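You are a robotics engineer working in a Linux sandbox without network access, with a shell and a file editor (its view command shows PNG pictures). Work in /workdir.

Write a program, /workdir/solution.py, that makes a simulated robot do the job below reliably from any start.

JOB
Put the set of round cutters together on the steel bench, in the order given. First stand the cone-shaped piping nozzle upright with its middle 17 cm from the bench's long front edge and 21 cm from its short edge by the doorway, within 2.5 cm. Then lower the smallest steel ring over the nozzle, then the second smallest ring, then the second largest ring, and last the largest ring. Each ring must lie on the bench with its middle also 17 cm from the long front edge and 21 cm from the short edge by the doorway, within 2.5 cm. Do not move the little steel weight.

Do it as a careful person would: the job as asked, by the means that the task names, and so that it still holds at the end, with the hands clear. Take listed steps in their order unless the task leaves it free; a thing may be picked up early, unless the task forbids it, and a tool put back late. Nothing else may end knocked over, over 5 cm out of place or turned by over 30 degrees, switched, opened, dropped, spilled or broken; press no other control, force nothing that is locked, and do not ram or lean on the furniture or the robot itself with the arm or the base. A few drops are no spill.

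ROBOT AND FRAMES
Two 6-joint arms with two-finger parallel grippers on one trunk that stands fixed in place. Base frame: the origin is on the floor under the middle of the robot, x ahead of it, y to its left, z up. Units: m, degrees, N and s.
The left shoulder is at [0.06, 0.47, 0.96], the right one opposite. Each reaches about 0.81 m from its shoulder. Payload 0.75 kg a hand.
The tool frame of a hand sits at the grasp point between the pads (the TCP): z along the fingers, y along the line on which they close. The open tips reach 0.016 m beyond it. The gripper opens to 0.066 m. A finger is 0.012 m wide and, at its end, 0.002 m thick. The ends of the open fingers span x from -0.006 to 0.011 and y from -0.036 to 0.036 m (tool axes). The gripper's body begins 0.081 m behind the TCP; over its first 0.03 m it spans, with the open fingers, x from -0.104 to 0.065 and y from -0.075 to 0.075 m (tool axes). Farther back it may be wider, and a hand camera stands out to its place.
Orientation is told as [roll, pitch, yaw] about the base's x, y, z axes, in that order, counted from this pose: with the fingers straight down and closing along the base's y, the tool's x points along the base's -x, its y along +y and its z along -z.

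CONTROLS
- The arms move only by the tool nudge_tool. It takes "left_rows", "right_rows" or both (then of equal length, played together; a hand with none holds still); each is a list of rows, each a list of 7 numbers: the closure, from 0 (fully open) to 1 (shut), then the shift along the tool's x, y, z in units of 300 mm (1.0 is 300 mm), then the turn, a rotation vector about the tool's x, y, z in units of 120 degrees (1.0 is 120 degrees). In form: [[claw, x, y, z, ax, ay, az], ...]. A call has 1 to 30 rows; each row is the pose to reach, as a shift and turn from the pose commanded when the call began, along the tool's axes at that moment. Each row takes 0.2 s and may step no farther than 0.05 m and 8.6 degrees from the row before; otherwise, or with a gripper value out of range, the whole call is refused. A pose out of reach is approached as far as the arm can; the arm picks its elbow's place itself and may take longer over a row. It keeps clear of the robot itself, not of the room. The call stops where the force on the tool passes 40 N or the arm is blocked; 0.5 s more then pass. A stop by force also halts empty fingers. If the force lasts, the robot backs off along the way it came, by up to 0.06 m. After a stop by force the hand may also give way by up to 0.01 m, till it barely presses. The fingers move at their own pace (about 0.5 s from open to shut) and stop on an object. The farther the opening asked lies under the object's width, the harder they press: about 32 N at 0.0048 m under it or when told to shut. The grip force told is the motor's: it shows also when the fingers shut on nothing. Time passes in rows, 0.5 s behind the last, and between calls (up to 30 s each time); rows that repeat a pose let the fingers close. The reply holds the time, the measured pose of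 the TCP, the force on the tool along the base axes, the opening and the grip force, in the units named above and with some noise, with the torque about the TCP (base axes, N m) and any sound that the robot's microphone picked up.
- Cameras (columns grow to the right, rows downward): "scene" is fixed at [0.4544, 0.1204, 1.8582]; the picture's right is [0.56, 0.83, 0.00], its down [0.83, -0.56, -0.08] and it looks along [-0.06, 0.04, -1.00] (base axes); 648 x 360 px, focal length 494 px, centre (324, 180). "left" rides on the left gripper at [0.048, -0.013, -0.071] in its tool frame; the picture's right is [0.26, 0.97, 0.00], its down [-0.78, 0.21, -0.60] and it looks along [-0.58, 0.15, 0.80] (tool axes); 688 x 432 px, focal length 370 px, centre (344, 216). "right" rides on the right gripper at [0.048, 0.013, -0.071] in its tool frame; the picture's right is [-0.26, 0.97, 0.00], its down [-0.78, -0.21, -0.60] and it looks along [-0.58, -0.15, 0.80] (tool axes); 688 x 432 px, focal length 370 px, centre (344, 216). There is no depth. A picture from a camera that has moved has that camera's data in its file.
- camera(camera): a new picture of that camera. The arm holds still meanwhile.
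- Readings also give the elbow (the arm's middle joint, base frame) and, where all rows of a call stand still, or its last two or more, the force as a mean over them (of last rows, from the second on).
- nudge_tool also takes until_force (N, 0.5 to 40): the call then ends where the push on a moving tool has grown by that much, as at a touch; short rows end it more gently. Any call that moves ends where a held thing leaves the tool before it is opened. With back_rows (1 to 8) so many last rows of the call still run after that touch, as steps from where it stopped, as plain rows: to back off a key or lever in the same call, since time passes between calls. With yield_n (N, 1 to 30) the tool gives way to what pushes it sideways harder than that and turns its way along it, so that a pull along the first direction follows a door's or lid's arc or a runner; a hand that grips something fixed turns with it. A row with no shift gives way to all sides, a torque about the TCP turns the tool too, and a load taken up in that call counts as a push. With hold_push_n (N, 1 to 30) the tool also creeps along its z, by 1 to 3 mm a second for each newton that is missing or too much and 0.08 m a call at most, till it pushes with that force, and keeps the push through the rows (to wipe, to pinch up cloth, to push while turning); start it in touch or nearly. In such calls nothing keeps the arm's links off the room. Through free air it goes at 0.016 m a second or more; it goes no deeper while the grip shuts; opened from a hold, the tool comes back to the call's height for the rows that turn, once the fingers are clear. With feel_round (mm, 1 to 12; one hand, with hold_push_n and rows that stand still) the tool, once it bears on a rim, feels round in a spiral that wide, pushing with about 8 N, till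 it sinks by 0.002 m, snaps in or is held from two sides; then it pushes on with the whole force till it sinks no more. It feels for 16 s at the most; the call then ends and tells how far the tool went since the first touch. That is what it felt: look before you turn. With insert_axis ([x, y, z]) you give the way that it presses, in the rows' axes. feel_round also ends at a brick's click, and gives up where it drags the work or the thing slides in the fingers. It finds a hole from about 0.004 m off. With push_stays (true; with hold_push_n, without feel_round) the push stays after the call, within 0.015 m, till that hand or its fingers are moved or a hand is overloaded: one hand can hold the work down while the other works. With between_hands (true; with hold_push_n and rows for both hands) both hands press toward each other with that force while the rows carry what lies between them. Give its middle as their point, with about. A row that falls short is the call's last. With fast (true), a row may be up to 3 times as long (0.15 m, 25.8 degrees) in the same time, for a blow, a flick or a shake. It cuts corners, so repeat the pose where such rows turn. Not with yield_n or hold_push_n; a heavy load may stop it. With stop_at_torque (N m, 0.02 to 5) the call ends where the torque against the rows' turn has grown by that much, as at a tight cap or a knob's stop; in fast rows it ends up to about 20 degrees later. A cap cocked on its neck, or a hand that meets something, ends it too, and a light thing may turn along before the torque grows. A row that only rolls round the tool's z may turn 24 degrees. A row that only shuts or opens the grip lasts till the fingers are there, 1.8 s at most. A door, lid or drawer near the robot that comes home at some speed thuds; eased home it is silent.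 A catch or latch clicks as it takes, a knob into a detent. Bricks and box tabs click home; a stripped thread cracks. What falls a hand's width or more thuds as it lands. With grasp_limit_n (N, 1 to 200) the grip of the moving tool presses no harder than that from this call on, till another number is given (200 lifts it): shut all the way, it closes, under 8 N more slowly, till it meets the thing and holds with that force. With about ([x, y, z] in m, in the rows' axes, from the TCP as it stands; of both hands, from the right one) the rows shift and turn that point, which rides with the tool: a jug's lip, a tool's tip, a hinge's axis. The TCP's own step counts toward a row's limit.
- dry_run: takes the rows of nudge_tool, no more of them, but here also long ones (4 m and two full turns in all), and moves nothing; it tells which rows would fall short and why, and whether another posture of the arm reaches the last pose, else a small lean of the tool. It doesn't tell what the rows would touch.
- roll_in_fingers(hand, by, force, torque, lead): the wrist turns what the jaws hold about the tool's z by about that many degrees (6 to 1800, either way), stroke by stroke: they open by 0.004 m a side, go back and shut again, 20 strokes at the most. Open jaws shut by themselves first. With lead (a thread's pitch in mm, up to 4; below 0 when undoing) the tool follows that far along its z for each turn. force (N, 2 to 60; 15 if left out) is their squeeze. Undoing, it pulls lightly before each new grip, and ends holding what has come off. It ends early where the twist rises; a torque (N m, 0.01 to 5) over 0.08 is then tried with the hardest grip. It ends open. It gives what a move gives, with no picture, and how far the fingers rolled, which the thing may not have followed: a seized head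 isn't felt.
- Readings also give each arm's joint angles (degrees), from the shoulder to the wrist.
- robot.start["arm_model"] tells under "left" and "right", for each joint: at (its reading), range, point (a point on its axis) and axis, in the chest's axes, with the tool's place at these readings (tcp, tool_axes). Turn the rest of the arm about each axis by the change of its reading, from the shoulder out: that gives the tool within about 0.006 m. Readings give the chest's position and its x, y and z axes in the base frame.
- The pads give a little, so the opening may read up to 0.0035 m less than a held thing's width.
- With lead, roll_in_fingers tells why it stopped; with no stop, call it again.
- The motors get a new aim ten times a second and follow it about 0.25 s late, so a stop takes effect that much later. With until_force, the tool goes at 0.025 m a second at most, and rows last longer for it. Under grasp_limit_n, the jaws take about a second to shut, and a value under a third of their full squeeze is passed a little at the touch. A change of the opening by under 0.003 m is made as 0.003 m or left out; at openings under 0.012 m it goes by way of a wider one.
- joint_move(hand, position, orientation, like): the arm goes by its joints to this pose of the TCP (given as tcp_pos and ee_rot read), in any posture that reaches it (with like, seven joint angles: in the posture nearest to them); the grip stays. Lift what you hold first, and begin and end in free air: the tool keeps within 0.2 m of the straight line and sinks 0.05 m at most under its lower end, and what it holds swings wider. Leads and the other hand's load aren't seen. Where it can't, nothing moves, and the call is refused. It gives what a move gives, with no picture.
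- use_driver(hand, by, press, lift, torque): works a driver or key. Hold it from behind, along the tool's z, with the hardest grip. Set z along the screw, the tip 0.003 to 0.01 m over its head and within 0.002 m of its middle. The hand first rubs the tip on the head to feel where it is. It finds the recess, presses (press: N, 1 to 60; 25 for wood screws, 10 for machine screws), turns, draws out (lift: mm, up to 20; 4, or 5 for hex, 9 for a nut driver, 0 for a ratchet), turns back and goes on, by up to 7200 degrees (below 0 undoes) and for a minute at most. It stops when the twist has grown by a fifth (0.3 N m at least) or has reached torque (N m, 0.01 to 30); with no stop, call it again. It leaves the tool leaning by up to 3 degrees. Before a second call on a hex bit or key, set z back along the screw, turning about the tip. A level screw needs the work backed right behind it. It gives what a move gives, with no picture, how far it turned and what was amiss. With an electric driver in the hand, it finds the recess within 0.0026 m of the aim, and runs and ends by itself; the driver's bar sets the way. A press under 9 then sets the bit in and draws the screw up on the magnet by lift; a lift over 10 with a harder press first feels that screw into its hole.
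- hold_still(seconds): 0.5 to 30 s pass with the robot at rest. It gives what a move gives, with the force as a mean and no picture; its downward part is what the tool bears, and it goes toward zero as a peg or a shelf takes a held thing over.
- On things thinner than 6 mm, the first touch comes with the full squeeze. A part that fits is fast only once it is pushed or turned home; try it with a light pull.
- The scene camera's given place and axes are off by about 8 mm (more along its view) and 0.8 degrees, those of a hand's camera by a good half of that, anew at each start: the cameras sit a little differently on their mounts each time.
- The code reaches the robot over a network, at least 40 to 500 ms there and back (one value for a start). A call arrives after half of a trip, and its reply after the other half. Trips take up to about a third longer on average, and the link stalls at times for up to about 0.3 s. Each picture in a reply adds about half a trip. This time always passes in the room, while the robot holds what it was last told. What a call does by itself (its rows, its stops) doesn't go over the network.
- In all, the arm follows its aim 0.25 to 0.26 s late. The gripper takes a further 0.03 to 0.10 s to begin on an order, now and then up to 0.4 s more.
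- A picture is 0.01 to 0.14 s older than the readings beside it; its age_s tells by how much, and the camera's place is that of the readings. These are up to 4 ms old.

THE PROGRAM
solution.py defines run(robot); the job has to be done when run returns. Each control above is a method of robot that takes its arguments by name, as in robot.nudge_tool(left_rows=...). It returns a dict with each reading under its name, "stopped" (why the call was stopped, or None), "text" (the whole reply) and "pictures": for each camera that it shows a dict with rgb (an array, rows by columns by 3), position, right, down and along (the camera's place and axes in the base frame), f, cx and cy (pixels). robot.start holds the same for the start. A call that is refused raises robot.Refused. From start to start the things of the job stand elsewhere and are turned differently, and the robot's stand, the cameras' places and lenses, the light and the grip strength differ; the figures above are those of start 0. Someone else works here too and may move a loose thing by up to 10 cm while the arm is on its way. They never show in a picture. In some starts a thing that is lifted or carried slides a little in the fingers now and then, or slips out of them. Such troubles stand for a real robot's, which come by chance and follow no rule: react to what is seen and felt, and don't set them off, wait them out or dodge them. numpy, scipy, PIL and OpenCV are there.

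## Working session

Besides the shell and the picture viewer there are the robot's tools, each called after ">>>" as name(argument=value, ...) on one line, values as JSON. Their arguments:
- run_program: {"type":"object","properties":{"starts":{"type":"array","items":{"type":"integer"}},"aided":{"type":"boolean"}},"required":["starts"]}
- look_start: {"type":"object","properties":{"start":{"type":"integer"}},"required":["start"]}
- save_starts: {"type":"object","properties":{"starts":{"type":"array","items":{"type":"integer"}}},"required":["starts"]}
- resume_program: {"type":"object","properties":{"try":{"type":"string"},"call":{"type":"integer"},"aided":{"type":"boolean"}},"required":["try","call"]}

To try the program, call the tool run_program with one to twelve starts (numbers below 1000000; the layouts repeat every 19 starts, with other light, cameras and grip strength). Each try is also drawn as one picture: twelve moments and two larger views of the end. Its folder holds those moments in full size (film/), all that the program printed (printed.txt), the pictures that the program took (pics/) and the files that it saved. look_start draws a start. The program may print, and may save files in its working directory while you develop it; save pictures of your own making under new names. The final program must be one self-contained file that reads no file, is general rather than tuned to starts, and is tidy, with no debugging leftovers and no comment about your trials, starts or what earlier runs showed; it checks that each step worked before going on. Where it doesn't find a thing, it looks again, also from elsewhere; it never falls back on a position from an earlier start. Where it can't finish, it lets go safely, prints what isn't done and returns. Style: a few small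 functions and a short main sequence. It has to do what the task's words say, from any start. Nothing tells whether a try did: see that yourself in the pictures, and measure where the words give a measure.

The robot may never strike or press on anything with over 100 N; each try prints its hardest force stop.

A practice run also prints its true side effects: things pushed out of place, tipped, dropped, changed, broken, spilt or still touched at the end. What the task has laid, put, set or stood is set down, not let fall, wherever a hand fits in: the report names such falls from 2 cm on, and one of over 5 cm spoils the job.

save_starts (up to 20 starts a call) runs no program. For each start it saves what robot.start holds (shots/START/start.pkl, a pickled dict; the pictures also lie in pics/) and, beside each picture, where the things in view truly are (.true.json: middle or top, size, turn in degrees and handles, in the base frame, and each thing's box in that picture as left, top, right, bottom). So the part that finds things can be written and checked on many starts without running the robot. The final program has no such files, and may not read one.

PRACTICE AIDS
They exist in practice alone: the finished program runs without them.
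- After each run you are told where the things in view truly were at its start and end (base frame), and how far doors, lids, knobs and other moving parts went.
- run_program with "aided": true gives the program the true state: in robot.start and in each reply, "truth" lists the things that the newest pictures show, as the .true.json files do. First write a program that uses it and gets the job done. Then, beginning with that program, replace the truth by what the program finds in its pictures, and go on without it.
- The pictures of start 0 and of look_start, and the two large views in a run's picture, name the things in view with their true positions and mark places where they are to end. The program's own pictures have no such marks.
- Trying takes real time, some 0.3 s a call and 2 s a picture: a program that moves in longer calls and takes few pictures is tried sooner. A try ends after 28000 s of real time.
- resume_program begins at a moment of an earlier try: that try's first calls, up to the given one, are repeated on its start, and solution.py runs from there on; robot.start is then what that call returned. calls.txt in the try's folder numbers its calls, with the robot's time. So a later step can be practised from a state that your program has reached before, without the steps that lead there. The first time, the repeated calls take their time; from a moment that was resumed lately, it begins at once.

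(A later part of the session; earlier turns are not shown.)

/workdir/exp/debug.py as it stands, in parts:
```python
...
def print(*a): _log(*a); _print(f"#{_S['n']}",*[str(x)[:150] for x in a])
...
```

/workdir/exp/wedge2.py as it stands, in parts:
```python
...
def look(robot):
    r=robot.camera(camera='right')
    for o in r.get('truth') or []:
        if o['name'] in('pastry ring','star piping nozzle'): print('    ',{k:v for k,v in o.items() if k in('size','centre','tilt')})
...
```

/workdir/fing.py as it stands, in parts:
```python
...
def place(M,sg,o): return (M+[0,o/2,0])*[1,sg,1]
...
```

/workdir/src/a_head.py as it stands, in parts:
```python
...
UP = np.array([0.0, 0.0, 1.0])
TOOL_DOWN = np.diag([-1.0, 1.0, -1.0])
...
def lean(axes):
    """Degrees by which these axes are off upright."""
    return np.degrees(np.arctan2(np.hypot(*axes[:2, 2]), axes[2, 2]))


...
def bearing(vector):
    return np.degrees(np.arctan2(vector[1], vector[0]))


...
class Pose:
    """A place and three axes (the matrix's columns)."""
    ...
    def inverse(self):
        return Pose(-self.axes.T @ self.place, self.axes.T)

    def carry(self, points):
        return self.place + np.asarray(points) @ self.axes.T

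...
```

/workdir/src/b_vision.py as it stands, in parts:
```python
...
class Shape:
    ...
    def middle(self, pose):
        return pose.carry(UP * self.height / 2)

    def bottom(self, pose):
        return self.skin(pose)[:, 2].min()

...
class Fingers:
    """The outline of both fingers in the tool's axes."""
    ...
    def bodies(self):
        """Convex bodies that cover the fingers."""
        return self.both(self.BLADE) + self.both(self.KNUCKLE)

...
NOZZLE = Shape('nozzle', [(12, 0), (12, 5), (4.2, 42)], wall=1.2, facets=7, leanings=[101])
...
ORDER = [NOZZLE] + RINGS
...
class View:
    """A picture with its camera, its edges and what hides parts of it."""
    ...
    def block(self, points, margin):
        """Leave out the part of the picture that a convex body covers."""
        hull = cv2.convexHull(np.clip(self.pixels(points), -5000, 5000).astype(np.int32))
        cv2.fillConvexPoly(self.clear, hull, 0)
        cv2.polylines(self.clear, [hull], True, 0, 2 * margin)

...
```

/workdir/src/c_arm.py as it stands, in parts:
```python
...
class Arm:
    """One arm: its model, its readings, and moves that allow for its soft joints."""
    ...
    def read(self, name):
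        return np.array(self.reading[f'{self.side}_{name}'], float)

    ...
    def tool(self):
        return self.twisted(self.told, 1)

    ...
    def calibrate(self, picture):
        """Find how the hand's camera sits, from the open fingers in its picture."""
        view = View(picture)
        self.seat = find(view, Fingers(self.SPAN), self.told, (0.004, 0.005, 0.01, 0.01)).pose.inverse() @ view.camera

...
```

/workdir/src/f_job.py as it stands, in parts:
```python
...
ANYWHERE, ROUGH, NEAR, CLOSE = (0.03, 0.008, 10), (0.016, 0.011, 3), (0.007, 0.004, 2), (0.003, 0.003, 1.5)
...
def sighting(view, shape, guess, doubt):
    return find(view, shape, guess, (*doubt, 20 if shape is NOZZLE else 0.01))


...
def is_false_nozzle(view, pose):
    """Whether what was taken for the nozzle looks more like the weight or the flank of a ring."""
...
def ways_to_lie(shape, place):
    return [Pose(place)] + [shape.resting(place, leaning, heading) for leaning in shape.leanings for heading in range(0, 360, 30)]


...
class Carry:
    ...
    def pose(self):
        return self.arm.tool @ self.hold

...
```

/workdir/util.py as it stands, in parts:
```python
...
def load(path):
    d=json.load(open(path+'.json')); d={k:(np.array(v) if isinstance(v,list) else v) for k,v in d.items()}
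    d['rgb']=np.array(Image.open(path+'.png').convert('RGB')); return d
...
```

View /workdir/pics/a.png

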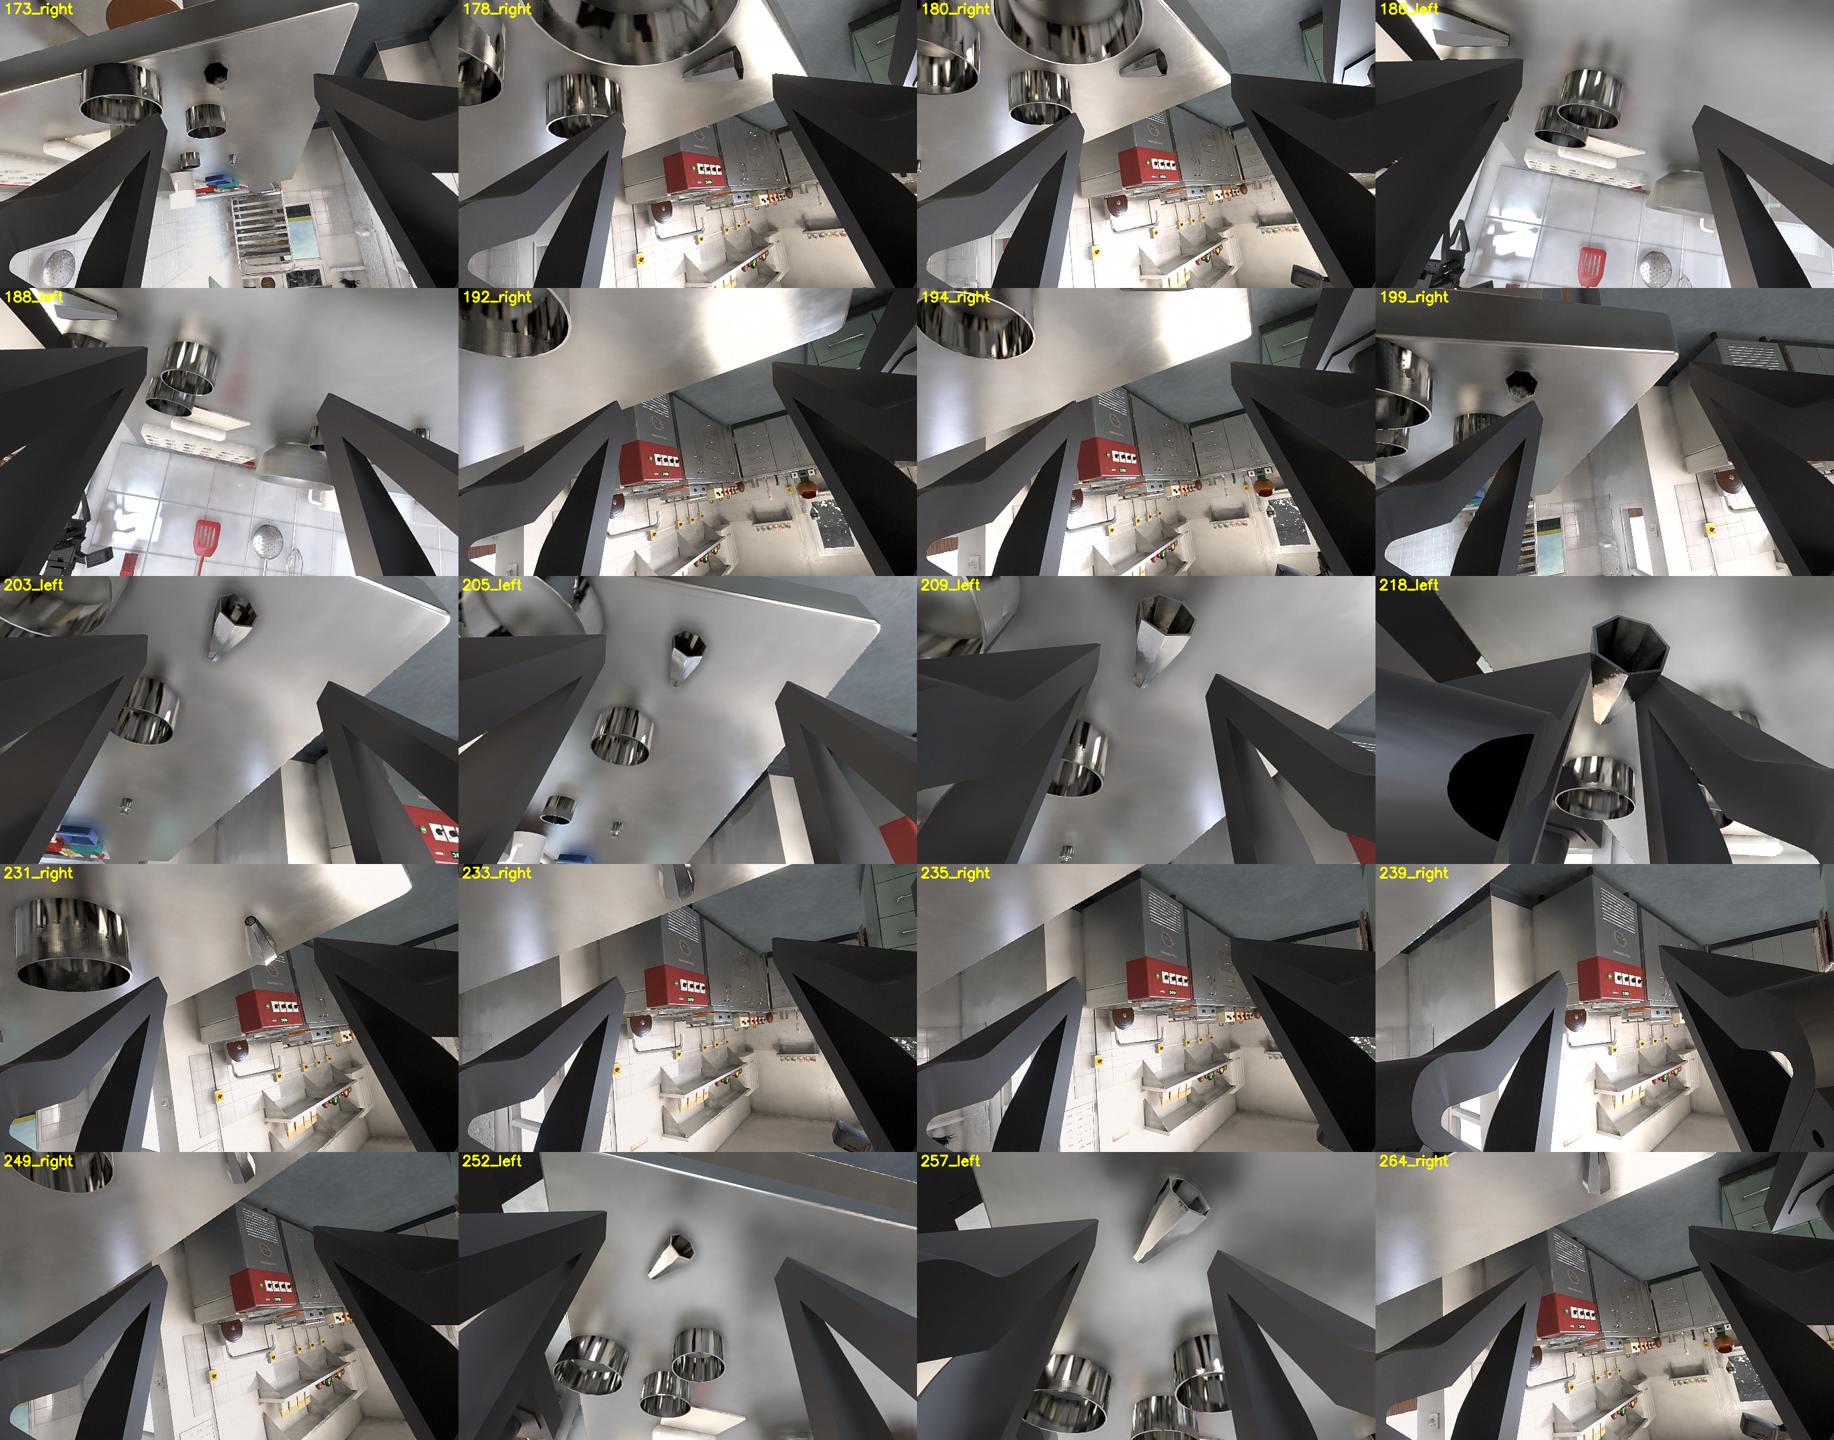

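```bash
cd /workdir; pkill -f replay.py; export OMP_NUM_THREADS=1 OPENBLAS_NUM_THREADS=1; cat util.py | head -60; ls runs/*/data.pkl | wc -l; cat > tsup.py <<'E'
import glob,re,numpy as np
rows=[]
for f in sorted(glob.glob('runs/0[2-5]*/log.txt')):
    L=open(f).read().split('\n')
    for i,l in enumerate(L):
        m=re.match(r'\s+pic(\d+) nozzle sup ([\d.]+) share ([\d.]+) d (.*) lean (\d+) (\w+)',l)
        if m: rows.append((f.split('/')[1],int(m[1]),float(m[2]),float(m[3]),int(m[5]),m[6],m[4]))
for by in set(r[5] for r in rows):
    s=np.array([r[2] for r in rows if r[5]==by]); print(by,len(s),np.histogram(s,np.arange(.3,1.01,.05))[0])
print(np.arange(.3,1.01,.05))
for r in rows:
    if r[5] in('inspect','sight_again') and .45<r[2]<.68 and r[3]>.5: print(r)
E
python3 tsup.py | cut -c1-150
```

```text
import json,pickle,numpy as np,cv2
from PIL import Image
def load(path):
    d=json.load(open(path+'.json')); d={k:(np.array(v) if isinstance(v,list) else v) for k,v in d.items()}
    d['rgb']=np.array(Image.open(path+'.png').convert('RGB')); return d
def start(s): return pickle.load(open(f'shots/{s}/start.pkl','rb'))
def truth(s):
    T={}
    for c in ['left','right','scene']:
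        for o in json.load(open(f'shots/{s}/pics/000_{c}.true.json'))['things']:
            n=o['name']
            if n=='pastry ring': n='r%d'%round(o['size'][0]*1000)
            T[n]=o
    return T
def proj(p,X):
    d=np.asarray(X)-p['position']; z=d@p['along']
    return np.stack([p['cx']+p['f']*(d@p['right'])/z,p['cy']+p['f']*(d@p['down'])/z],-1)
def back(p,uv,z):
    uv=np.asarray(uv,float); r=p['along']+((uv[...,0:1]-p['cx'])*p['right']+(uv[...,1:2]-p['cy'])*p['down'])/p['f']
    return p['position']+r*((z-p['position'][2])/r[...,2:3])
def save(path,im,s=1):
    if s!=1: im=cv2.resize(im,None,fx=s,fy=s,interpolation=cv2.INTER_CUBIC)
    Image.fromarray(im).save(path)
def top(p,x0,x1,y0,y1,z,res):
    xs=np.arange(x1,x0,-res); ys=np.arange(y1,y0,-res)
    X=np.stack(np.meshgrid(xs,ys,indexing='ij')+(np.full((len(xs),len(ys)),z),),-1)
    uv=(proj(p,X)-0.5).astype(np.float32)
    return cv2.remap(p['rgb'],uv[...,0],uv[...,1],cv2.INTER_CUBIC)
def corner_of(b):
    a=np.radians(b['yaw']); ex=np.array([np.cos(a),np.sin(a)]); ey=np.array([-ex[1],ex[0]])
    c=np.array(b['top'][:2])-.4*ex-.77*ey; return c,ey,ex
CORN={0:(.212,.141,-45),1:(.212,.141,-45),2:(.25,.1,-90),3:(.177,.176,-45),4:(.25,.1,-90),5:(.318,-.106,-45),6:(.3,.15,-90),7:(.177,.106,-45),8:(.212,.141,-45),9:(.2,-.05,-90),10:(.248,.106,-45),11:(.283,.071,-45),12:(.212,.141,-45),13:(.2,-.1,-90),14:(.3,.15,-90),15:(.3,.05,0),16:(.283,.141,-45),17:(.248,.106,-45),18:(.283,.141,-45)}
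def layout(s):
    T={}
    for k in range(s%19,60,19): T.update(truth(k))
    x,y,a=CORN[s%19]; a=np.radians(a); ex=np.array([np.cos(a),np.sin(a),0]); ey=np.array([-ex[1],ex[0],0]); c=np.array([x,y,.9])
    return T,c,ex,ey
131
follow_nest 79 [ 0  0  0  0  0  0 11 11 23 28  6  0  0  0]
read_nest 231 [ 0  0  1  1  1 11 33 73 69 34  8  0  0  0]
take 63 [ 0  0  0  2  1  2  8 11 10 19  9  0  0  0]
inspect 148 [ 4 13  8  4  5  7 14 25 23 28  6  1  0  0]
is_false_nozzle 42 [ 0  0  0  0  1  3  7 15 10  4  2  0  0  0]
check 132 [ 0  0  0  0  0  0  3 21 41 39 22  4  0  0]
is_lookalike 65 [ 0  0  0  1  0  4  4 10 16 22  7  1  0  0]
sight_again 23 [1 0 0 0 1 1 4 4 2 6 1 0 0 0]
seek 45 [ 0  0  0  0  0  0  0  9 12 19  4  0  1  0]
is_weight 17 [0 0 0 0 0 0 3 1 5 4 3 0 1 0]
[0.3  0.35 0.4  0.45 0.5  0.55 0.6  0.65 0.7  0.75 0.8  0.85 0.9  0.95
 1.  ]
('021_start11', 6, 0.5, 0.55, 9, 'inspect', '[-25.7 -30.6 -21.4] [ 8.2  2.7 28.5]')
('021_start11', 8, 0.62, 1.0, 3, 'inspect', '[ 37.4 -53.9   1.7] [ 2.5 -1.5  0.6]')
('021_start11', 9, 0.62, 1.0, 4, 'inspect', '[-1.   2.9 -1.1] [ 1.5  3.6 14.9]')
('021_start11', 10, 0.61, 1.0, 2, 'inspect', '[-1.7  1.3  3.7] [0.6 2.  2.6]')
('026_start11', 8, 0.58, 1.0, 4, 'inspect', '[ 30.5 -55.5  10.2] [ 2.8 -2.5 13.9]')
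('026_start11', 9, 0.67, 1.0, 0, 'inspect', '[ 39.9 -59.9   7.1] [-0.4  0.1 17. ]')
('026_start20', 0, 0.64, 1.0, 4, 'inspect', '[-9.9 -3.6 -0.5] [  3.7  -1.8 -17.3]')
('026_start21', 1, 0.62, 1.0, 3, 'inspect', '[ 0.9 -3.7 -1.6] [-1.9 -2.  -0.5]')
('026_start24', 2, 0.61, 1.0, 1, 'inspect', '[ 3.   5.1 -5.1] [  0.8  -0.1 -22.3]')
('026_start24', 7, 0.6, 1.0, 3, 'inspect', '[ 8.9 11.2 -6.5] [ 2.  -2.   4.6]')
('026_start24', 24, 0.58, 1.0, 100, 'inspect', '[-1.5  2.   2.7] [-2.4 -2.3  1.1]')
('026_start24', 26, 0.53, 1.0, 103, 'inspect', '[  6.1 -13.9  -3.7] [-6.7 -1.5 10.9]')
('026_start25', 0, 0.53, 1.0, 5, 'inspect', '[20.   9.5 26.1] [ 4.5  3.2 37.9]')
('026_start28', 0, 0.67, 1.0, 2, 'inspect', '[ 2.4 -8.2 -0.7] [ 1.3  1.7 23.2]')
('033_start24', 23, 0.66, 1.0, 99, 'inspect', '[-5.3 -6.9  4.9] [-3.7 -2.3  2.6]')
('034_start32', 2, 0.51, 1.0, 4, 'inspect', '[56.6 -3.1 21.9] [  1.9   3.  -13.2]')
('035_start33', 0, 0.58, 1.0, 2, 'inspect', '[-2.9  2.3 -3.8] [ 1.4  1.4 22.4]')
('035_start34', 4, 0.67, 1.0, 1, 'inspect', '[ 8.1 12.9 -1.7] [ 0.5 -0.9 -7.6]')
('038_start73', 3, 0.66, 1.0, 1, 'inspect', '[ 1.8  1.4 -0.4] [ 1.  -0.7 -4.4]')
('038_start82', 0, 0.67, 1.0, 5, 'inspect', '[-3.3 -2.9  0.4] [ 4.6 -0.2 22.9]')
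('038_start82', 3, 0.65, 1.0, 1, 'inspect', '[  8.3   0.1 -15.7] [-0.6 -0.2 25.1]')
('039_start33', 0, 0.65, 1.0, 2, 'inspect', '[-5.5 -1.9 -5.9] [ 1.2  1.5 21. ]')
('039_start33', 1, 0.6, 1.0, 1, 'inspect', '[-2.9 -3.4  0.8] [  0.7   1.  -31.4]')
('039_start33', 3, 0.66, 1.0, 2, 'inspect', '[2.9 0.3 2.3] [ 1.1  2.  22.6]')
('039_start43', 6, 0.65, 1.0, 1, 'sight_again', '[0.1 6.2 0.7] [ 0.4 -0.6  0.8]')
('039_start52', 0, 0.62, 1.0, 0, 'inspect', '[ 11.2  -0.  -10.8] [  0.1  -0.2 -29.7]')
('039_start52', 1, 0.64, 1.0, 1, 'sight_again', '[-2.5 -0.5  5.6] [0.6 0.  0.5]')
('039_start52', 2, 0.56, 0.85, 9, 'inspect', '[ 8.9 59.1  2.8] [-8.5  2.7 19. ]')
('039_start52', 6, 0.51, 0.86, 4, 'inspect', '[ 15.3 -69.7  -1.6] [ -3.9   0.1 -12.3]')
('039_start52', 7, 0.6, 1.0, 3, 'inspect', '[  8.5 -71.8   6. ] [ 1.8  2.9 -1.7]')
('046_start85', 0, 0.55, 1.0, 2, 'inspect', '[  0.5 -19.4  -8.9] [ 1.4  1.2 22.8]')
('046_start85', 1, 0.53, 1.0, 2, 'sight_again', '[-0.6  2.1 -2. ] [-0.6  1.9  1.4]')
('046_start90', 0, 0.67, 1.0, 2, 'inspect', '[15.3 12.6 -4.9] [ 1.2  1.8 22.3]')
('046_start90', 1, 0.64, 1.0, 1, 'sight_again', '[-3.4  1.  -1. ] [ 0.8 -0.  -1. ]')
('046_start90', 3, 0.64, 0.66, 6, 'inspect', '[-23.5   7.5 -21.2] [-5.7 -2.2 26.1]')
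('046_start90', 4, 0.67, 1.0, 2, 'inspect', '[10.5  2.3  5.3] [-1.6  0.9 24.8]')
('046_start90', 5, 0.67, 1.0, 1, 'sight_again', '[ 4.4 -5.9 -1.2] [-0.6  0.7  0.9]')
('046_start90', 8, 0.59, 1.0, 0, 'sight_again', '[ 2.4 -0.7  0.3] [-0.4  0.  -1.5]')
('046_start91', 0, 0.66, 1.0, 1, 'inspect', '[ 8.9  4.  -0.3] [-1.  -0.6 -8.7]')
('046_start91', 1, 0.63, 1.0, 0, 'sight_again', '[-0.8  0.8 -0.2] [-0.2  0.2 -0.3]')
('047_start81', 3, 0.62, 1.0, 2, 'inspect', '[  1.1   8.6 -20.6] [1.6 1.8 4.5]')
('047_start90', 0, 0.65, 1.0, 2, 'inspect', '[14.8 13.  -5.1] [ 1.3  1.6 23.3]')
('047_start90', 1, 0.61, 1.0, 1, 'sight_again', '[-3.   0.7 -1. ] [ 0.6  0.6 -3.3]')
('047_start90', 3, 0.65, 0.57, 6, 'inspect', '[-24.3   4.3 -25.6] [-5.5 -2.1 27.1]')
('047_start90', 4, 0.59, 0.76, 6, 'inspect', '[-22.   12.7 -25.9] [-2.9 -4.9 26.9]')
('047_start90', 8, 0.58, 1.0, 1, 'inspect', '[-39.9 -70.8  -0.1] [ 0.4 -0.7 22.6]')
('047_start90', 9, 0.67, 1.0, 6, 'inspect', '[ -9.3   8.7 -17.5] [-4.9 -3.8  3.2]')
('047_start90', 10, 0.66, 1.0, 1, 'inspect', '[-1.9 -0.2 -0.2] [-0.5 -0.6  0.3]')
('047_start90', 11, 0.66, 1.0, 1, 'sight_again', '[ 5.7 -1.3 -0. ] [-0.4  0.8 -0.8]')
('047_start90', 13, 0.63, 1.0, 2, 'inspect', '[31.1  3.6  0.8] [-1.   1.4 -8.1]')
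('047_start90', 15, 0.61, 1.0, 3, 'inspect', '[-4.  -1.8 -0.6] [-1.5  2.  -7.2]')
```

```bash
cd /workdir; export OMP_NUM_THREADS=1 OPENBLAS_NUM_THREADS=1; cat > t109.py <<'E'
import sys,glob,os,time
from util import *
import util
exec(''.join(open(f).read() for f in sorted(glob.glob('src/[a-f]_*.py'))))
np.set_printoptions(precision=0,suppress=True,linewidth=200)
ST=util.start(109)
class Rb:
    start=ST
    def camera(s,camera): return dict(pictures={camera:s.pic})
R=Rb(); arms={s:Arm(R,s) for s in('left','right')}
for a in arms.values(): a.calibrate(ST['pictures'][a.side])
def cam(p): return Pose(p['position'],Rotation.from_matrix(np.array([p[k] for k in('right','down','along')],float).T).as_matrix())
def view(n,opening=.066):
    f=glob.glob(f'runs/053_start109/pics/{n:03d}_*.png')[0][:-4]; side=f.split('_')[-1]; a=arms[side]; p=R.pic=load(f)
    t0=Pose(ST[side+'_tcp_pos'],Rotation.from_euler('xyz',ST[side+'_ee_rot'],degrees=True).as_matrix()@TOOL_DOWN)
    t=cam(p)@cam(ST['pictures'][side]).inverse()@t0; r=a.reading=dict(ST)
    r[side+'_tcp_pos']=t.place; r[side+'_ee_rot']=Rotation.from_matrix(t.axes@TOOL_DOWN).as_euler('xyz',degrees=True); r[side+'_opening']=opening
    return a,a.look()
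def desc(s): return 'sup %.2f sh %.2f sc %.2f mid %s bot %.0f lean %.0f hd %.0f'%(s.support,s.share,s.score,NOZZLE.middle(s.pose)*1000,NOZZLE.bottom(s.pose)*1000-900,lean(s.pose.axes),bearing(s.pose.axes[:,2]))
CASES=[(27,684,56),(35,684,56),(51,684,56),(54,684,56),(103,516,4),(107,516,4),(126,516,4),(144,516,4),(171,336,24),(173,336,24),(178,336,24),(180,336,24),(199,336,24),(203,336,24),(205,336,24),(231,386,82),(252,386,82),(267,386,82),(271,386,82),(275,386,82),(280,386,82),(282,386,82),(286,386,82),(290,386,82),(292,386,82),(296,386,82),(300,386,82),(303,386,82)]
if __name__=='__main__':
  for n,x,y in CASES[int(sys.argv[1])::2]:
    a,v=view(n); place=np.array([x,y,900])/1000
    s=sighting(v,NOZZLE,Pose(place),ROUGH); print(n,a.side,'tool',a.tool.place*1000,'lean %.0f'%lean(-a.tool.axes),'\n   UP',desc(s))
    ss=sorted([sighting(v,NOZZLE,g,ANYWHERE) for g in ways_to_lie(NOZZLE,place)],key=lambda s:-s.score)
    for s in ss[:3]: print('   SK',desc(s))
    print('   false',is_false_nozzle(v,ss[0].pose),flush=True)
E
python3 t109.py 0 > t0.out & python3 t109.py 1 > t1.out; wait; cat t0.out t1.out
```

```text
27 left tool [599.  89. 978.] lean 57 
   UP sup 0.44 sh 0.58 sc 0.08 mid [680.  69. 898.] bot -23 lean 1 hd 82
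   SK sup 0.76 sh 1.00 sc 0.46 mid [705.  54. 900.] bot -10 lean 105 hd -31
   SK sup 0.70 sh 1.00 sc 0.38 mid [711.  64. 894.] bot -18 lean 115 hd 1
   SK sup 0.69 sh 1.00 sc 0.35 mid [708.  54. 898.] bot -13 lean 108 hd -31
   false False
51 left tool [520. 114. 983.] lean 37 
   UP sup 0.33 sh 1.00 sc -0.00 mid [665.  13. 923.] bot 2 lean 2 hd -97
   SK sup 0.77 sh 1.00 sc 0.45 mid [710.  49. 895.] bot -14 lean 98 hd -20
   SK sup 0.76 sh 1.00 sc 0.42 mid [704.  44. 890.] bot -23 lean 115 hd -41
   SK sup 0.74 sh 1.00 sc 0.42 mid [707.  52. 891.] bot -21 lean 111 hd -7
   false False
103 right tool [455. -28. 975.] lean 39 
   UP sup 0.49 sh 0.67 sc 0.10 mid [479.  -6. 892.] bot -30 lean 1 hd 128
   SK sup 0.84 sh 1.00 sc 0.54 mid [533.  13. 909.] bot 0 lean 98 hd 10
   SK sup 0.84 sh 1.00 sc 0.48 mid [533.  13. 909.] bot 0 lean 98 hd 10
   SK sup 0.75 sh 1.00 sc 0.42 mid [542.  33. 892.] bot -21 lean 114 hd 50
   false False
126 right tool [459.  -1. 983.] lean 41 
   UP sup 0.38 sh 0.58 sc 0.01 mid [486.   1. 901.] bot -21 lean 4 hd 127
   SK sup 0.64 sh 1.00 sc 0.32 mid [558.  16. 900.] bot -10 lean 108 hd 3
   SK sup 0.61 sh 1.00 sc 0.29 mid [557.  21. 899.] bot -13 lean 112 hd 19
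   SK sup 0.65 sh 1.00 sc 0.27 mid [549.  22. 898.] bot -18 lean 126 hd 26
   false False
171 right tool [256.  41. 986.] lean 45 
   UP sup 0.49 sh 0.79 sc 0.09 mid [347. -33. 924.] bot 3 lean 1 hd 40
   SK sup 0.70 sh 1.00 sc 0.38 mid [384.  38. 917.] bot 9 lean 101 hd 7
   SK sup 0.67 sh 1.00 sc 0.35 mid [384.  30. 914.] bot 4 lean 107 hd -17
   SK sup 0.68 sh 1.00 sc 0.34 mid [368.  39. 921.] bot 10 lean 108 hd 10
   false False
178 right tool [326. -35. 964.] lean 36 
   UP sup 0.53 sh 1.00 sc 0.17 mid [336.  27. 960.] bot 38 lean 4 hd 31
   SK sup 0.74 sh 1.00 sc 0.43 mid [347.  29. 894.] bot -16 lean 96 hd -2
   SK sup 0.54 sh 1.00 sc 0.22 mid [350.  24. 889.] bot -19 lean 101 hd 24
   SK sup 0.53 sh 0.87 sc 0.16 mid [402. -26. 921.] bot 10 lean 91 hd -142
   false False
199 right tool [244.  72. 979.] lean 43 
   UP sup 0.44 sh 1.00 sc 0.08 mid [349. -28. 921.] bot -1 lean 3 hd -46
   SK sup 0.72 sh 1.00 sc 0.40 mid [382.  44. 917.] bot 9 lean 100 hd 13
   SK sup 0.67 sh 1.00 sc 0.34 mid [381.  45. 912.] bot -0 lean 114 hd 17
   SK sup 0.65 sh 1.00 sc 0.32 mid [382.  36. 912.] bot -0 lean 113 hd -13
   false False
205 left tool [ 300.   30. 1000.] lean 12 
   UP sup 0.52 sh 1.00 sc 0.18 mid [343.  29. 919.] bot -3 lean 9 hd -87
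   SK sup 0.70 sh 1.00 sc 0.39 mid [350.  29. 912.] bot 4 lean 102 hd -6
   SK sup 0.70 sh 1.00 sc 0.32 mid [403.  -9. 943.] bot 19 lean 17 hd -3
   SK sup 0.61 sh 1.00 sc 0.26 mid [423.  -6. 914.] bot 1 lean 88 hd 173
   false False
252 left tool [ 401.  149. 1008.] lean 5 
   UP sup 0.59 sh 1.00 sc 0.20 mid [418.  26. 946.] bot 25 lean 2 hd -69
   SK sup 0.83 sh 1.00 sc 0.53 mid [388.  90. 911.] bot 3 lean 100 hd -118
   SK sup 0.72 sh 1.00 sc 0.32 mid [430. -29. 926.] bot 16 lean 106 hd -70
   SK sup 0.59 sh 1.00 sc 0.25 mid [421.  -1. 928.] bot 6 lean 10 hd -65
   false False
271 right tool [ 353.   27. 1024.] lean 38 
   UP sup 0.52 sh 0.61 sc 0.16 mid [380.  75. 914.] bot -8 lean 0 hd 173
   SK sup 0.82 sh 0.54 sc 0.37 mid [395.  82. 900.] bot -9 lean 99 hd -114
   SK sup 0.80 sh 0.57 sc 0.35 mid [396.  84. 897.] bot -12 lean 105 hd -112
   SK sup 0.58 sh 1.00 sc 0.22 mid [433. 167. 923.] bot 14 lean 102 hd 114
   false False
280 left tool [ 397.  142. 1008.] lean 12 
   UP sup 0.55 sh 1.00 sc 0.14 mid [420.  19. 947.] bot 26 lean 2 hd -135
   SK sup 0.79 sh 1.00 sc 0.49 mid [389.  89. 911.] bot 3 lean 101 hd -117
   SK sup 0.66 sh 1.00 sc 0.27 mid [433. -27. 928.] bot 19 lean 105 hd -62
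   SK sup 0.62 sh 1.00 sc 0.24 mid [427.  -4. 930.] bot 6 lean 21 hd -80
   false False
286 right tool [ 347.   29. 1016.] lean 38 
   UP sup 0.53 sh 0.74 sc 0.17 mid [378.  75. 913.] bot -8 lean 2 hd 170
   SK sup 0.83 sh 0.78 sc 0.46 mid [393.  82. 902.] bot -8 lean 95 hd -114
   SK sup 0.83 sh 0.78 sc 0.44 mid [393.  82. 902.] bot -9 lean 95 hd -114
   SK sup 0.61 sh 1.00 sc 0.27 mid [425. 161. 917.] bot 6 lean 93 hd 112
   false False
292 left tool [ 408.  200. 1006.] lean 38 
   UP sup 0.69 sh 0.39 sc 0.19 mid [414.  43. 945.] bot 24 lean 1 hd -50
   SK sup 0.60 sh 0.84 sc 0.22 mid [406.  38. 937.] bot 27 lean 95 hd -93
   SK sup 0.52 sh 0.89 sc 0.16 mid [414.  18. 926.] bot 13 lean 87 hd -102
   SK sup 0.50 sh 0.92 sc 0.15 mid [417.   6. 913.] bot 1 lean 91 hd 99
   false False
300 left tool [307. 100. 979.] lean 37 
   UP sup 0.54 sh 1.00 sc 0.09 mid [429.   4. 921.] bot -1 lean 8 hd -123
   SK sup 0.84 sh 1.00 sc 0.54 mid [391.  88. 907.] bot -2 lean 100 hd -119
   SK sup 0.82 sh 1.00 sc 0.48 mid [391.  87. 906.] bot -3 lean 98 hd -121
   SK sup 0.75 sh 1.00 sc 0.43 mid [391.  89. 907.] bot -2 lean 105 hd -111
   false False
35 left tool [551. 132. 981.] lean 47 
   UP sup 0.43 sh 1.00 sc 0.08 mid [664.  23. 949.] bot 28 lean 3 hd 17
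   SK sup 0.84 sh 1.00 sc 0.53 mid [683.  62. 907.] bot -2 lean 102 hd -3
   SK sup 0.83 sh 1.00 sc 0.50 mid [683.  62. 907.] bot -1 lean 102 hd -3
   SK sup 0.78 sh 1.00 sc 0.45 mid [702.  30. 889.] bot -24 lean 116 hd -53
   false False
54 left tool [605.  87. 983.] lean 58 
   UP sup 0.61 sh 0.45 sc 0.17 mid [680.  71. 898.] bot -23 lean 3 hd -2
   SK sup 0.73 sh 0.77 sc 0.36 mid [713.  63. 892.] bot -20 lean 114 hd 2
   SK sup 0.73 sh 0.69 sc 0.31 mid [703.  55. 899.] bot -11 lean 108 hd -30
   SK sup 0.65 sh 0.79 sc 0.30 mid [701.  59. 901.] bot -9 lean 106 hd -21
   false False
107 right tool [ 507.    5. 1003.] lean 37 
   UP sup 0.40 sh 1.00 sc 0.07 mid [530.  10. 910.] bot -12 lean 6 hd 170
   SK sup 0.82 sh 1.00 sc 0.52 mid [545.   8. 910.] bot 0 lean 97 hd 7
   SK sup 0.84 sh 1.00 sc 0.49 mid [543.   8. 914.] bot 5 lean 97 hd 7
   SK sup 0.45 sh 1.00 sc 0.13 mid [527.   9. 910.] bot -14 lean 16 hd 174
   false False
144 right tool [464.   5. 968.] lean 51 
   UP sup 0.52 sh 0.93 sc 0.18 mid [515.  15. 910.] bot -12 lean 1 hd 26
   SK sup 0.70 sh 1.00 sc 0.39 mid [549.  20. 911.] bot 2 lean 104 hd -6
   SK sup 0.69 sh 1.00 sc 0.38 mid [550.  29. 911.] bot 2 lean 103 hd 22
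   SK sup 0.67 sh 1.00 sc 0.34 mid [546.  20. 912.] bot 3 lean 103 hd -6
   false False
173 right tool [ 221.   63. 1015.] lean 46 
   UP sup 0.56 sh 0.76 sc 0.17 mid [340. -29. 941.] bot 20 lean 2 hd 53
   SK sup 0.71 sh 1.00 sc 0.39 mid [384.  23. 921.] bot 13 lean 101 hd -24
   SK sup 0.70 sh 1.00 sc 0.38 mid [389.  31. 917.] bot 7 lean 107 hd 3
   SK sup 0.73 sh 1.00 sc 0.37 mid [385.  33. 914.] bot -0 lean 120 hd 8
   false False
180 right tool [292. -58. 993.] lean 37 
   UP sup 0.44 sh 0.73 sc 0.06 mid [329. -20. 896.] bot -26 lean 2 hd -138
   SK sup 0.78 sh 1.00 sc 0.47 mid [348.  24. 900.] bot -9 lean 97 hd 0
   SK sup 0.78 sh 1.00 sc 0.44 mid [347.  24. 900.] bot -9 lean 97 hd 0
   SK sup 0.64 sh 0.97 sc 0.28 mid [411. -22. 930.] bot 7 lean 15 hd 10
   false False
203 left tool [321.  28. 988.] lean 17 
   UP sup 0.56 sh 1.00 sc 0.16 mid [405.   1. 941.] bot 19 lean 2 hd 148
   SK sup 0.76 sh 1.00 sc 0.46 mid [350.  29. 912.] bot 3 lean 103 hd -4
   SK sup 0.75 sh 1.00 sc 0.43 mid [351.  29. 912.] bot 3 lean 103 hd -4
   SK sup 0.64 sh 1.00 sc 0.29 mid [438.   1. 922.] bot -2 lean 16 hd -14
   false False
231 right tool [350.  24. 958.] lean 43 
   UP sup 0.51 sh 1.00 sc 0.16 mid [384. 101. 941.] bot 19 lean 4 hd 25
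   SK sup 0.79 sh 1.00 sc 0.48 mid [384.  95. 898.] bot -11 lean 98 hd -112
   SK sup 0.79 sh 1.00 sc 0.46 mid [384.  95. 897.] bot -11 lean 99 hd -112
   SK sup 0.53 sh 1.00 sc 0.22 mid [393. 119. 901.] bot -7 lean 100 hd 65
   false False
267 left tool [ 413.  122. 1008.] lean 8 
   UP sup 0.55 sh 1.00 sc 0.14 mid [422.  19. 947.] bot 26 lean 2 hd -53
   SK sup 0.77 sh 1.00 sc 0.47 mid [389.  90. 911.] bot 3 lean 101 hd -117
   SK sup 0.58 sh 1.00 sc 0.23 mid [449.   6. 916.] bot 5 lean 110 hd -49
   SK sup 0.54 sh 0.83 sc 0.21 mid [385.  92. 902.] bot -8 lean 104 hd 46
   false False
275 right tool [ 350.   25. 1016.] lean 43 
   UP sup 0.38 sh 0.80 sc 0.07 mid [384.  81. 925.] bot 3 lean 2 hd 179
   SK sup 0.83 sh 0.52 sc 0.36 mid [392.  87. 899.] bot -10 lean 102 hd -112
   SK sup 0.76 sh 0.51 sc 0.32 mid [392.  86. 900.] bot -9 lean 99 hd -113
   SK sup 0.60 sh 1.00 sc 0.24 mid [415. 173. 925.] bot 15 lean 94 hd 74
   false False
282 left tool [ 372.   97. 1000.] lean 16 
   UP sup 0.49 sh 1.00 sc 0.06 mid [414.  15. 953.] bot 32 lean 3 hd -49
   SK sup 0.80 sh 1.00 sc 0.50 mid [389.  90. 912.] bot 3 lean 100 hd -118
   SK sup 0.58 sh 1.00 sc 0.20 mid [445. -34. 916.] bot 6 lean 95 hd -58
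   SK sup 0.53 sh 1.00 sc 0.18 mid [428.  -9. 906.] bot -7 lean 116 hd -89
   false False
290 left tool [419. 162. 978.] lean 37 
   UP sup 0.79 sh 0.19 sc 0.16 mid [405.  63. 957.] bot 35 lean 2 hd -27
   SK sup 0.57 sh 0.55 sc 0.17 mid [416.  10. 918.] bot 9 lean 97 hd -94
   SK sup 0.66 sh 0.29 sc 0.16 mid [430.  36. 920.] bot 11 lean 96 hd 35
   SK sup 0.59 sh 0.39 sc 0.15 mid [435.  33. 919.] bot 9 lean 96 hd -177
   false False
296 right tool [ 287.   42. 1014.] lean 42 
   UP sup 0.36 sh 1.00 sc 0.01 mid [390.  90. 909.] bot -13 lean 8 hd 169
   SK sup 0.80 sh 1.00 sc 0.50 mid [394.  91. 905.] bot -3 lean 100 hd -112
   SK sup 0.80 sh 1.00 sc 0.48 mid [394.  92. 904.] bot -4 lean 101 hd -111
   SK sup 0.62 sh 1.00 sc 0.27 mid [386. 188. 916.] bot 7 lean 103 hd -20
   false False
303 right tool [ 347.   31. 1019.] lean 36 
   UP sup 0.51 sh 0.80 sc 0.16 mid [379.  74. 917.] bot -5 lean 3 hd 170
   SK sup 0.82 sh 0.80 sc 0.46 mid [396.  84. 901.] bot -8 lean 98 hd -113
   SK sup 0.82 sh 0.78 sc 0.43 mid [396.  84. 900.] bot -8 lean 99 hd -113
   SK sup 0.66 sh 1.00 sc 0.27 mid [441. 201. 919.] bot 10 lean 102 hd -29
   false False
```

```bash
cd /workdir; export OMP_NUM_THREADS=1 OPENBLAS_NUM_THREADS=1; cat > tinsp.py <<'E'
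import sys,glob,os,time,pickle
from util import *
exec(''.join(open(f).read() for f in sorted(glob.glob('src/[a-f]_*.py'))))
np.set_printoptions(precision=0,suppress=True,linewidth=200)
SH={s.name:s for s in ORDER}
files=sorted(glob.glob('runs/0[3-5]*/data.pkl'))[::-1]
def mk(e):
    rgb=cv2.imdecode(e['rgb'],1); p=dict(rgb=rgb,right=[1,0,0],down=[0,1,0],along=[0,0,1],f=e['f'],cx=e['centre'][0]+.5,cy=e['centre'][1]+.5)
    v=View(p,Pose(*e['camera']))
    for fi in Fingers(e['opening']).bodies(): v.block(Pose(*e['tool']).carry(fi),4)
    return v
def desc(sh,s): return 'sup %.2f sh %.2f sc %.2f mid %s bot %.0f lean %.0f'%(s.support,s.share,s.score,sh.middle(s.pose)*1000,sh.bottom(s.pose)*1000-900,lean(s.pose.axes))
if __name__=='__main__':
  H={}
  for f in files[int(sys.argv[1])::2]:
    try: D=pickle.load(open(f,'rb'))
    except Exception: continue
    for n,e in enumerate(D):
        fs=[x for x in e['fits'] if x['by']=='inspect']
        if not fs or not isinstance(fs[0]['shape'],str) or fs[0]['shape'] not in SH: continue
        x=fs[0]; sh=SH[x['shape']]; H.setdefault(sh is NOZZLE,[]).append(x['support'])
        if not(.45<x['support']<.7 and x['share']>.5): continue
        if sh is not NOZZLE and x['support']>.66: continue
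        v=mk(e); g=Pose(*x['guess']); place=sh.middle(g)*[1,1,0]+UP*sh.bottom(g); t=time.time()
        s=sighting(v,sh,g,ROUGH)
        ss=[k for k in (sighting(v,sh,w,ANYWHERE) for w in ways_to_lie(sh,place)) if abs(sh.bottom(k.pose)-place[2])<.02 and k.share>.5]
        b=max(ss,key=lambda k:k.score) if ss else s
        print(f.split('/')[1],n,sh.name[:3],'EXP',desc(sh,s),'| SK',desc(sh,b),'gain %.2f'%(b.score-s.score),'t%.0f'%(time.time()-t),'***'*int(b.score>max(.25,s.score+.08)),flush=True)
  for k in H: print(k,np.histogram(H[k],np.arange(.3,1.01,.05))[0])
E
(timeout 500 python3 tinsp.py 0 > t0.out 2>&1 & timeout 500 python3 tinsp.py 1 > t1.out 2>&1 &) 
cat > solution.py <<'E'
def run(robot):
    r=robot.start
    print({k:r[k] for k in r if k.startswith('right_')})
    r=robot.camera(camera='right')
    print([o for o in r['truth'] if 'nozzle' in o['name']])
E
```

```text
(no output)
```

>>> resume_program(try="053_start109", call=76, aided=true)

```text
start 109: the program ran to its end; ended at 304 s after 1 calls; force stops 0; side effects: nozzle is still touched; picture: runs/055_start109/film.png
truly, at the start (base frame, m): star piping nozzle middle [0.693, 0.102, 0.921], turned 112.0 degrees; pastry ring middle [0.662, -0.124, 0.915], turned -73.0 degrees; pastry ring middle [0.437, -0.015, 0.915], turned -164.0 degrees; pastry ring middle [0.42, -0.11, 0.915], turned -90.0 degrees; pastry ring middle [0.33, -0.067, 0.915], turned 5.0 degrees; bench scraper middle [0.481, -0.216, 0.911], turned -100.0 degrees; dome bonbon mould middle [0.49, -0.42, 0.912], turned -180.0 degrees; mixing bowl middle [0.69, -0.27, 0.938], turned -180.0 degrees
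truly, at the end (base frame, m): star piping nozzle middle [0.506, -0.013, 0.943], turned 155.0 degrees; pastry ring middle [0.662, -0.124, 0.915], turned -73.0 degrees; pastry ring middle [0.437, -0.015, 0.915], turned -164.0 degrees; pastry ring middle [0.42, -0.11, 0.915], turned -90.0 degrees; pastry ring middle [0.33, -0.067, 0.915], turned 5.0 degrees; bench scraper middle [0.481, -0.216, 0.911], turned -100.0 degrees; test weight middle [0.75, -0.04, 0.913], turned -90.0 degrees; mixing bowl middle [0.69, -0.27, 0.938], turned -180.0 degrees; dome bonbon mould middle [0.49, -0.42, 0.912], turned -180.0 degrees
{'right_tcp_pos': [0.5011, -0.0019, 0.964], 'right_ee_rot': [-6.6, -47.1, 4.7], 'right_wrist_force': [10.2, 15.3, -1.8], 'right_mean force': [7.61, 12.64, -3.26], 'right_wrist_torque': [-0.18, 0.16, -0.2], 'right_opening': 0.0157, 'right_grasp_force': 5.5, 'right_joint angles': [58.4, 48.1, 0.0, 45.1, -44.9, 68.1, 67.0], 'right_elbow': [0.1979, -0.2459, 1.116]}
[{'name': 'star piping nozzle', 'centre': [0.506, -0.013, 0.943], 'size': [0.024, 0.024, 0.042], 'yaw': 155.0, 'tilt': 4, 'foot_top_z': [0.921, 0.965]}]
```

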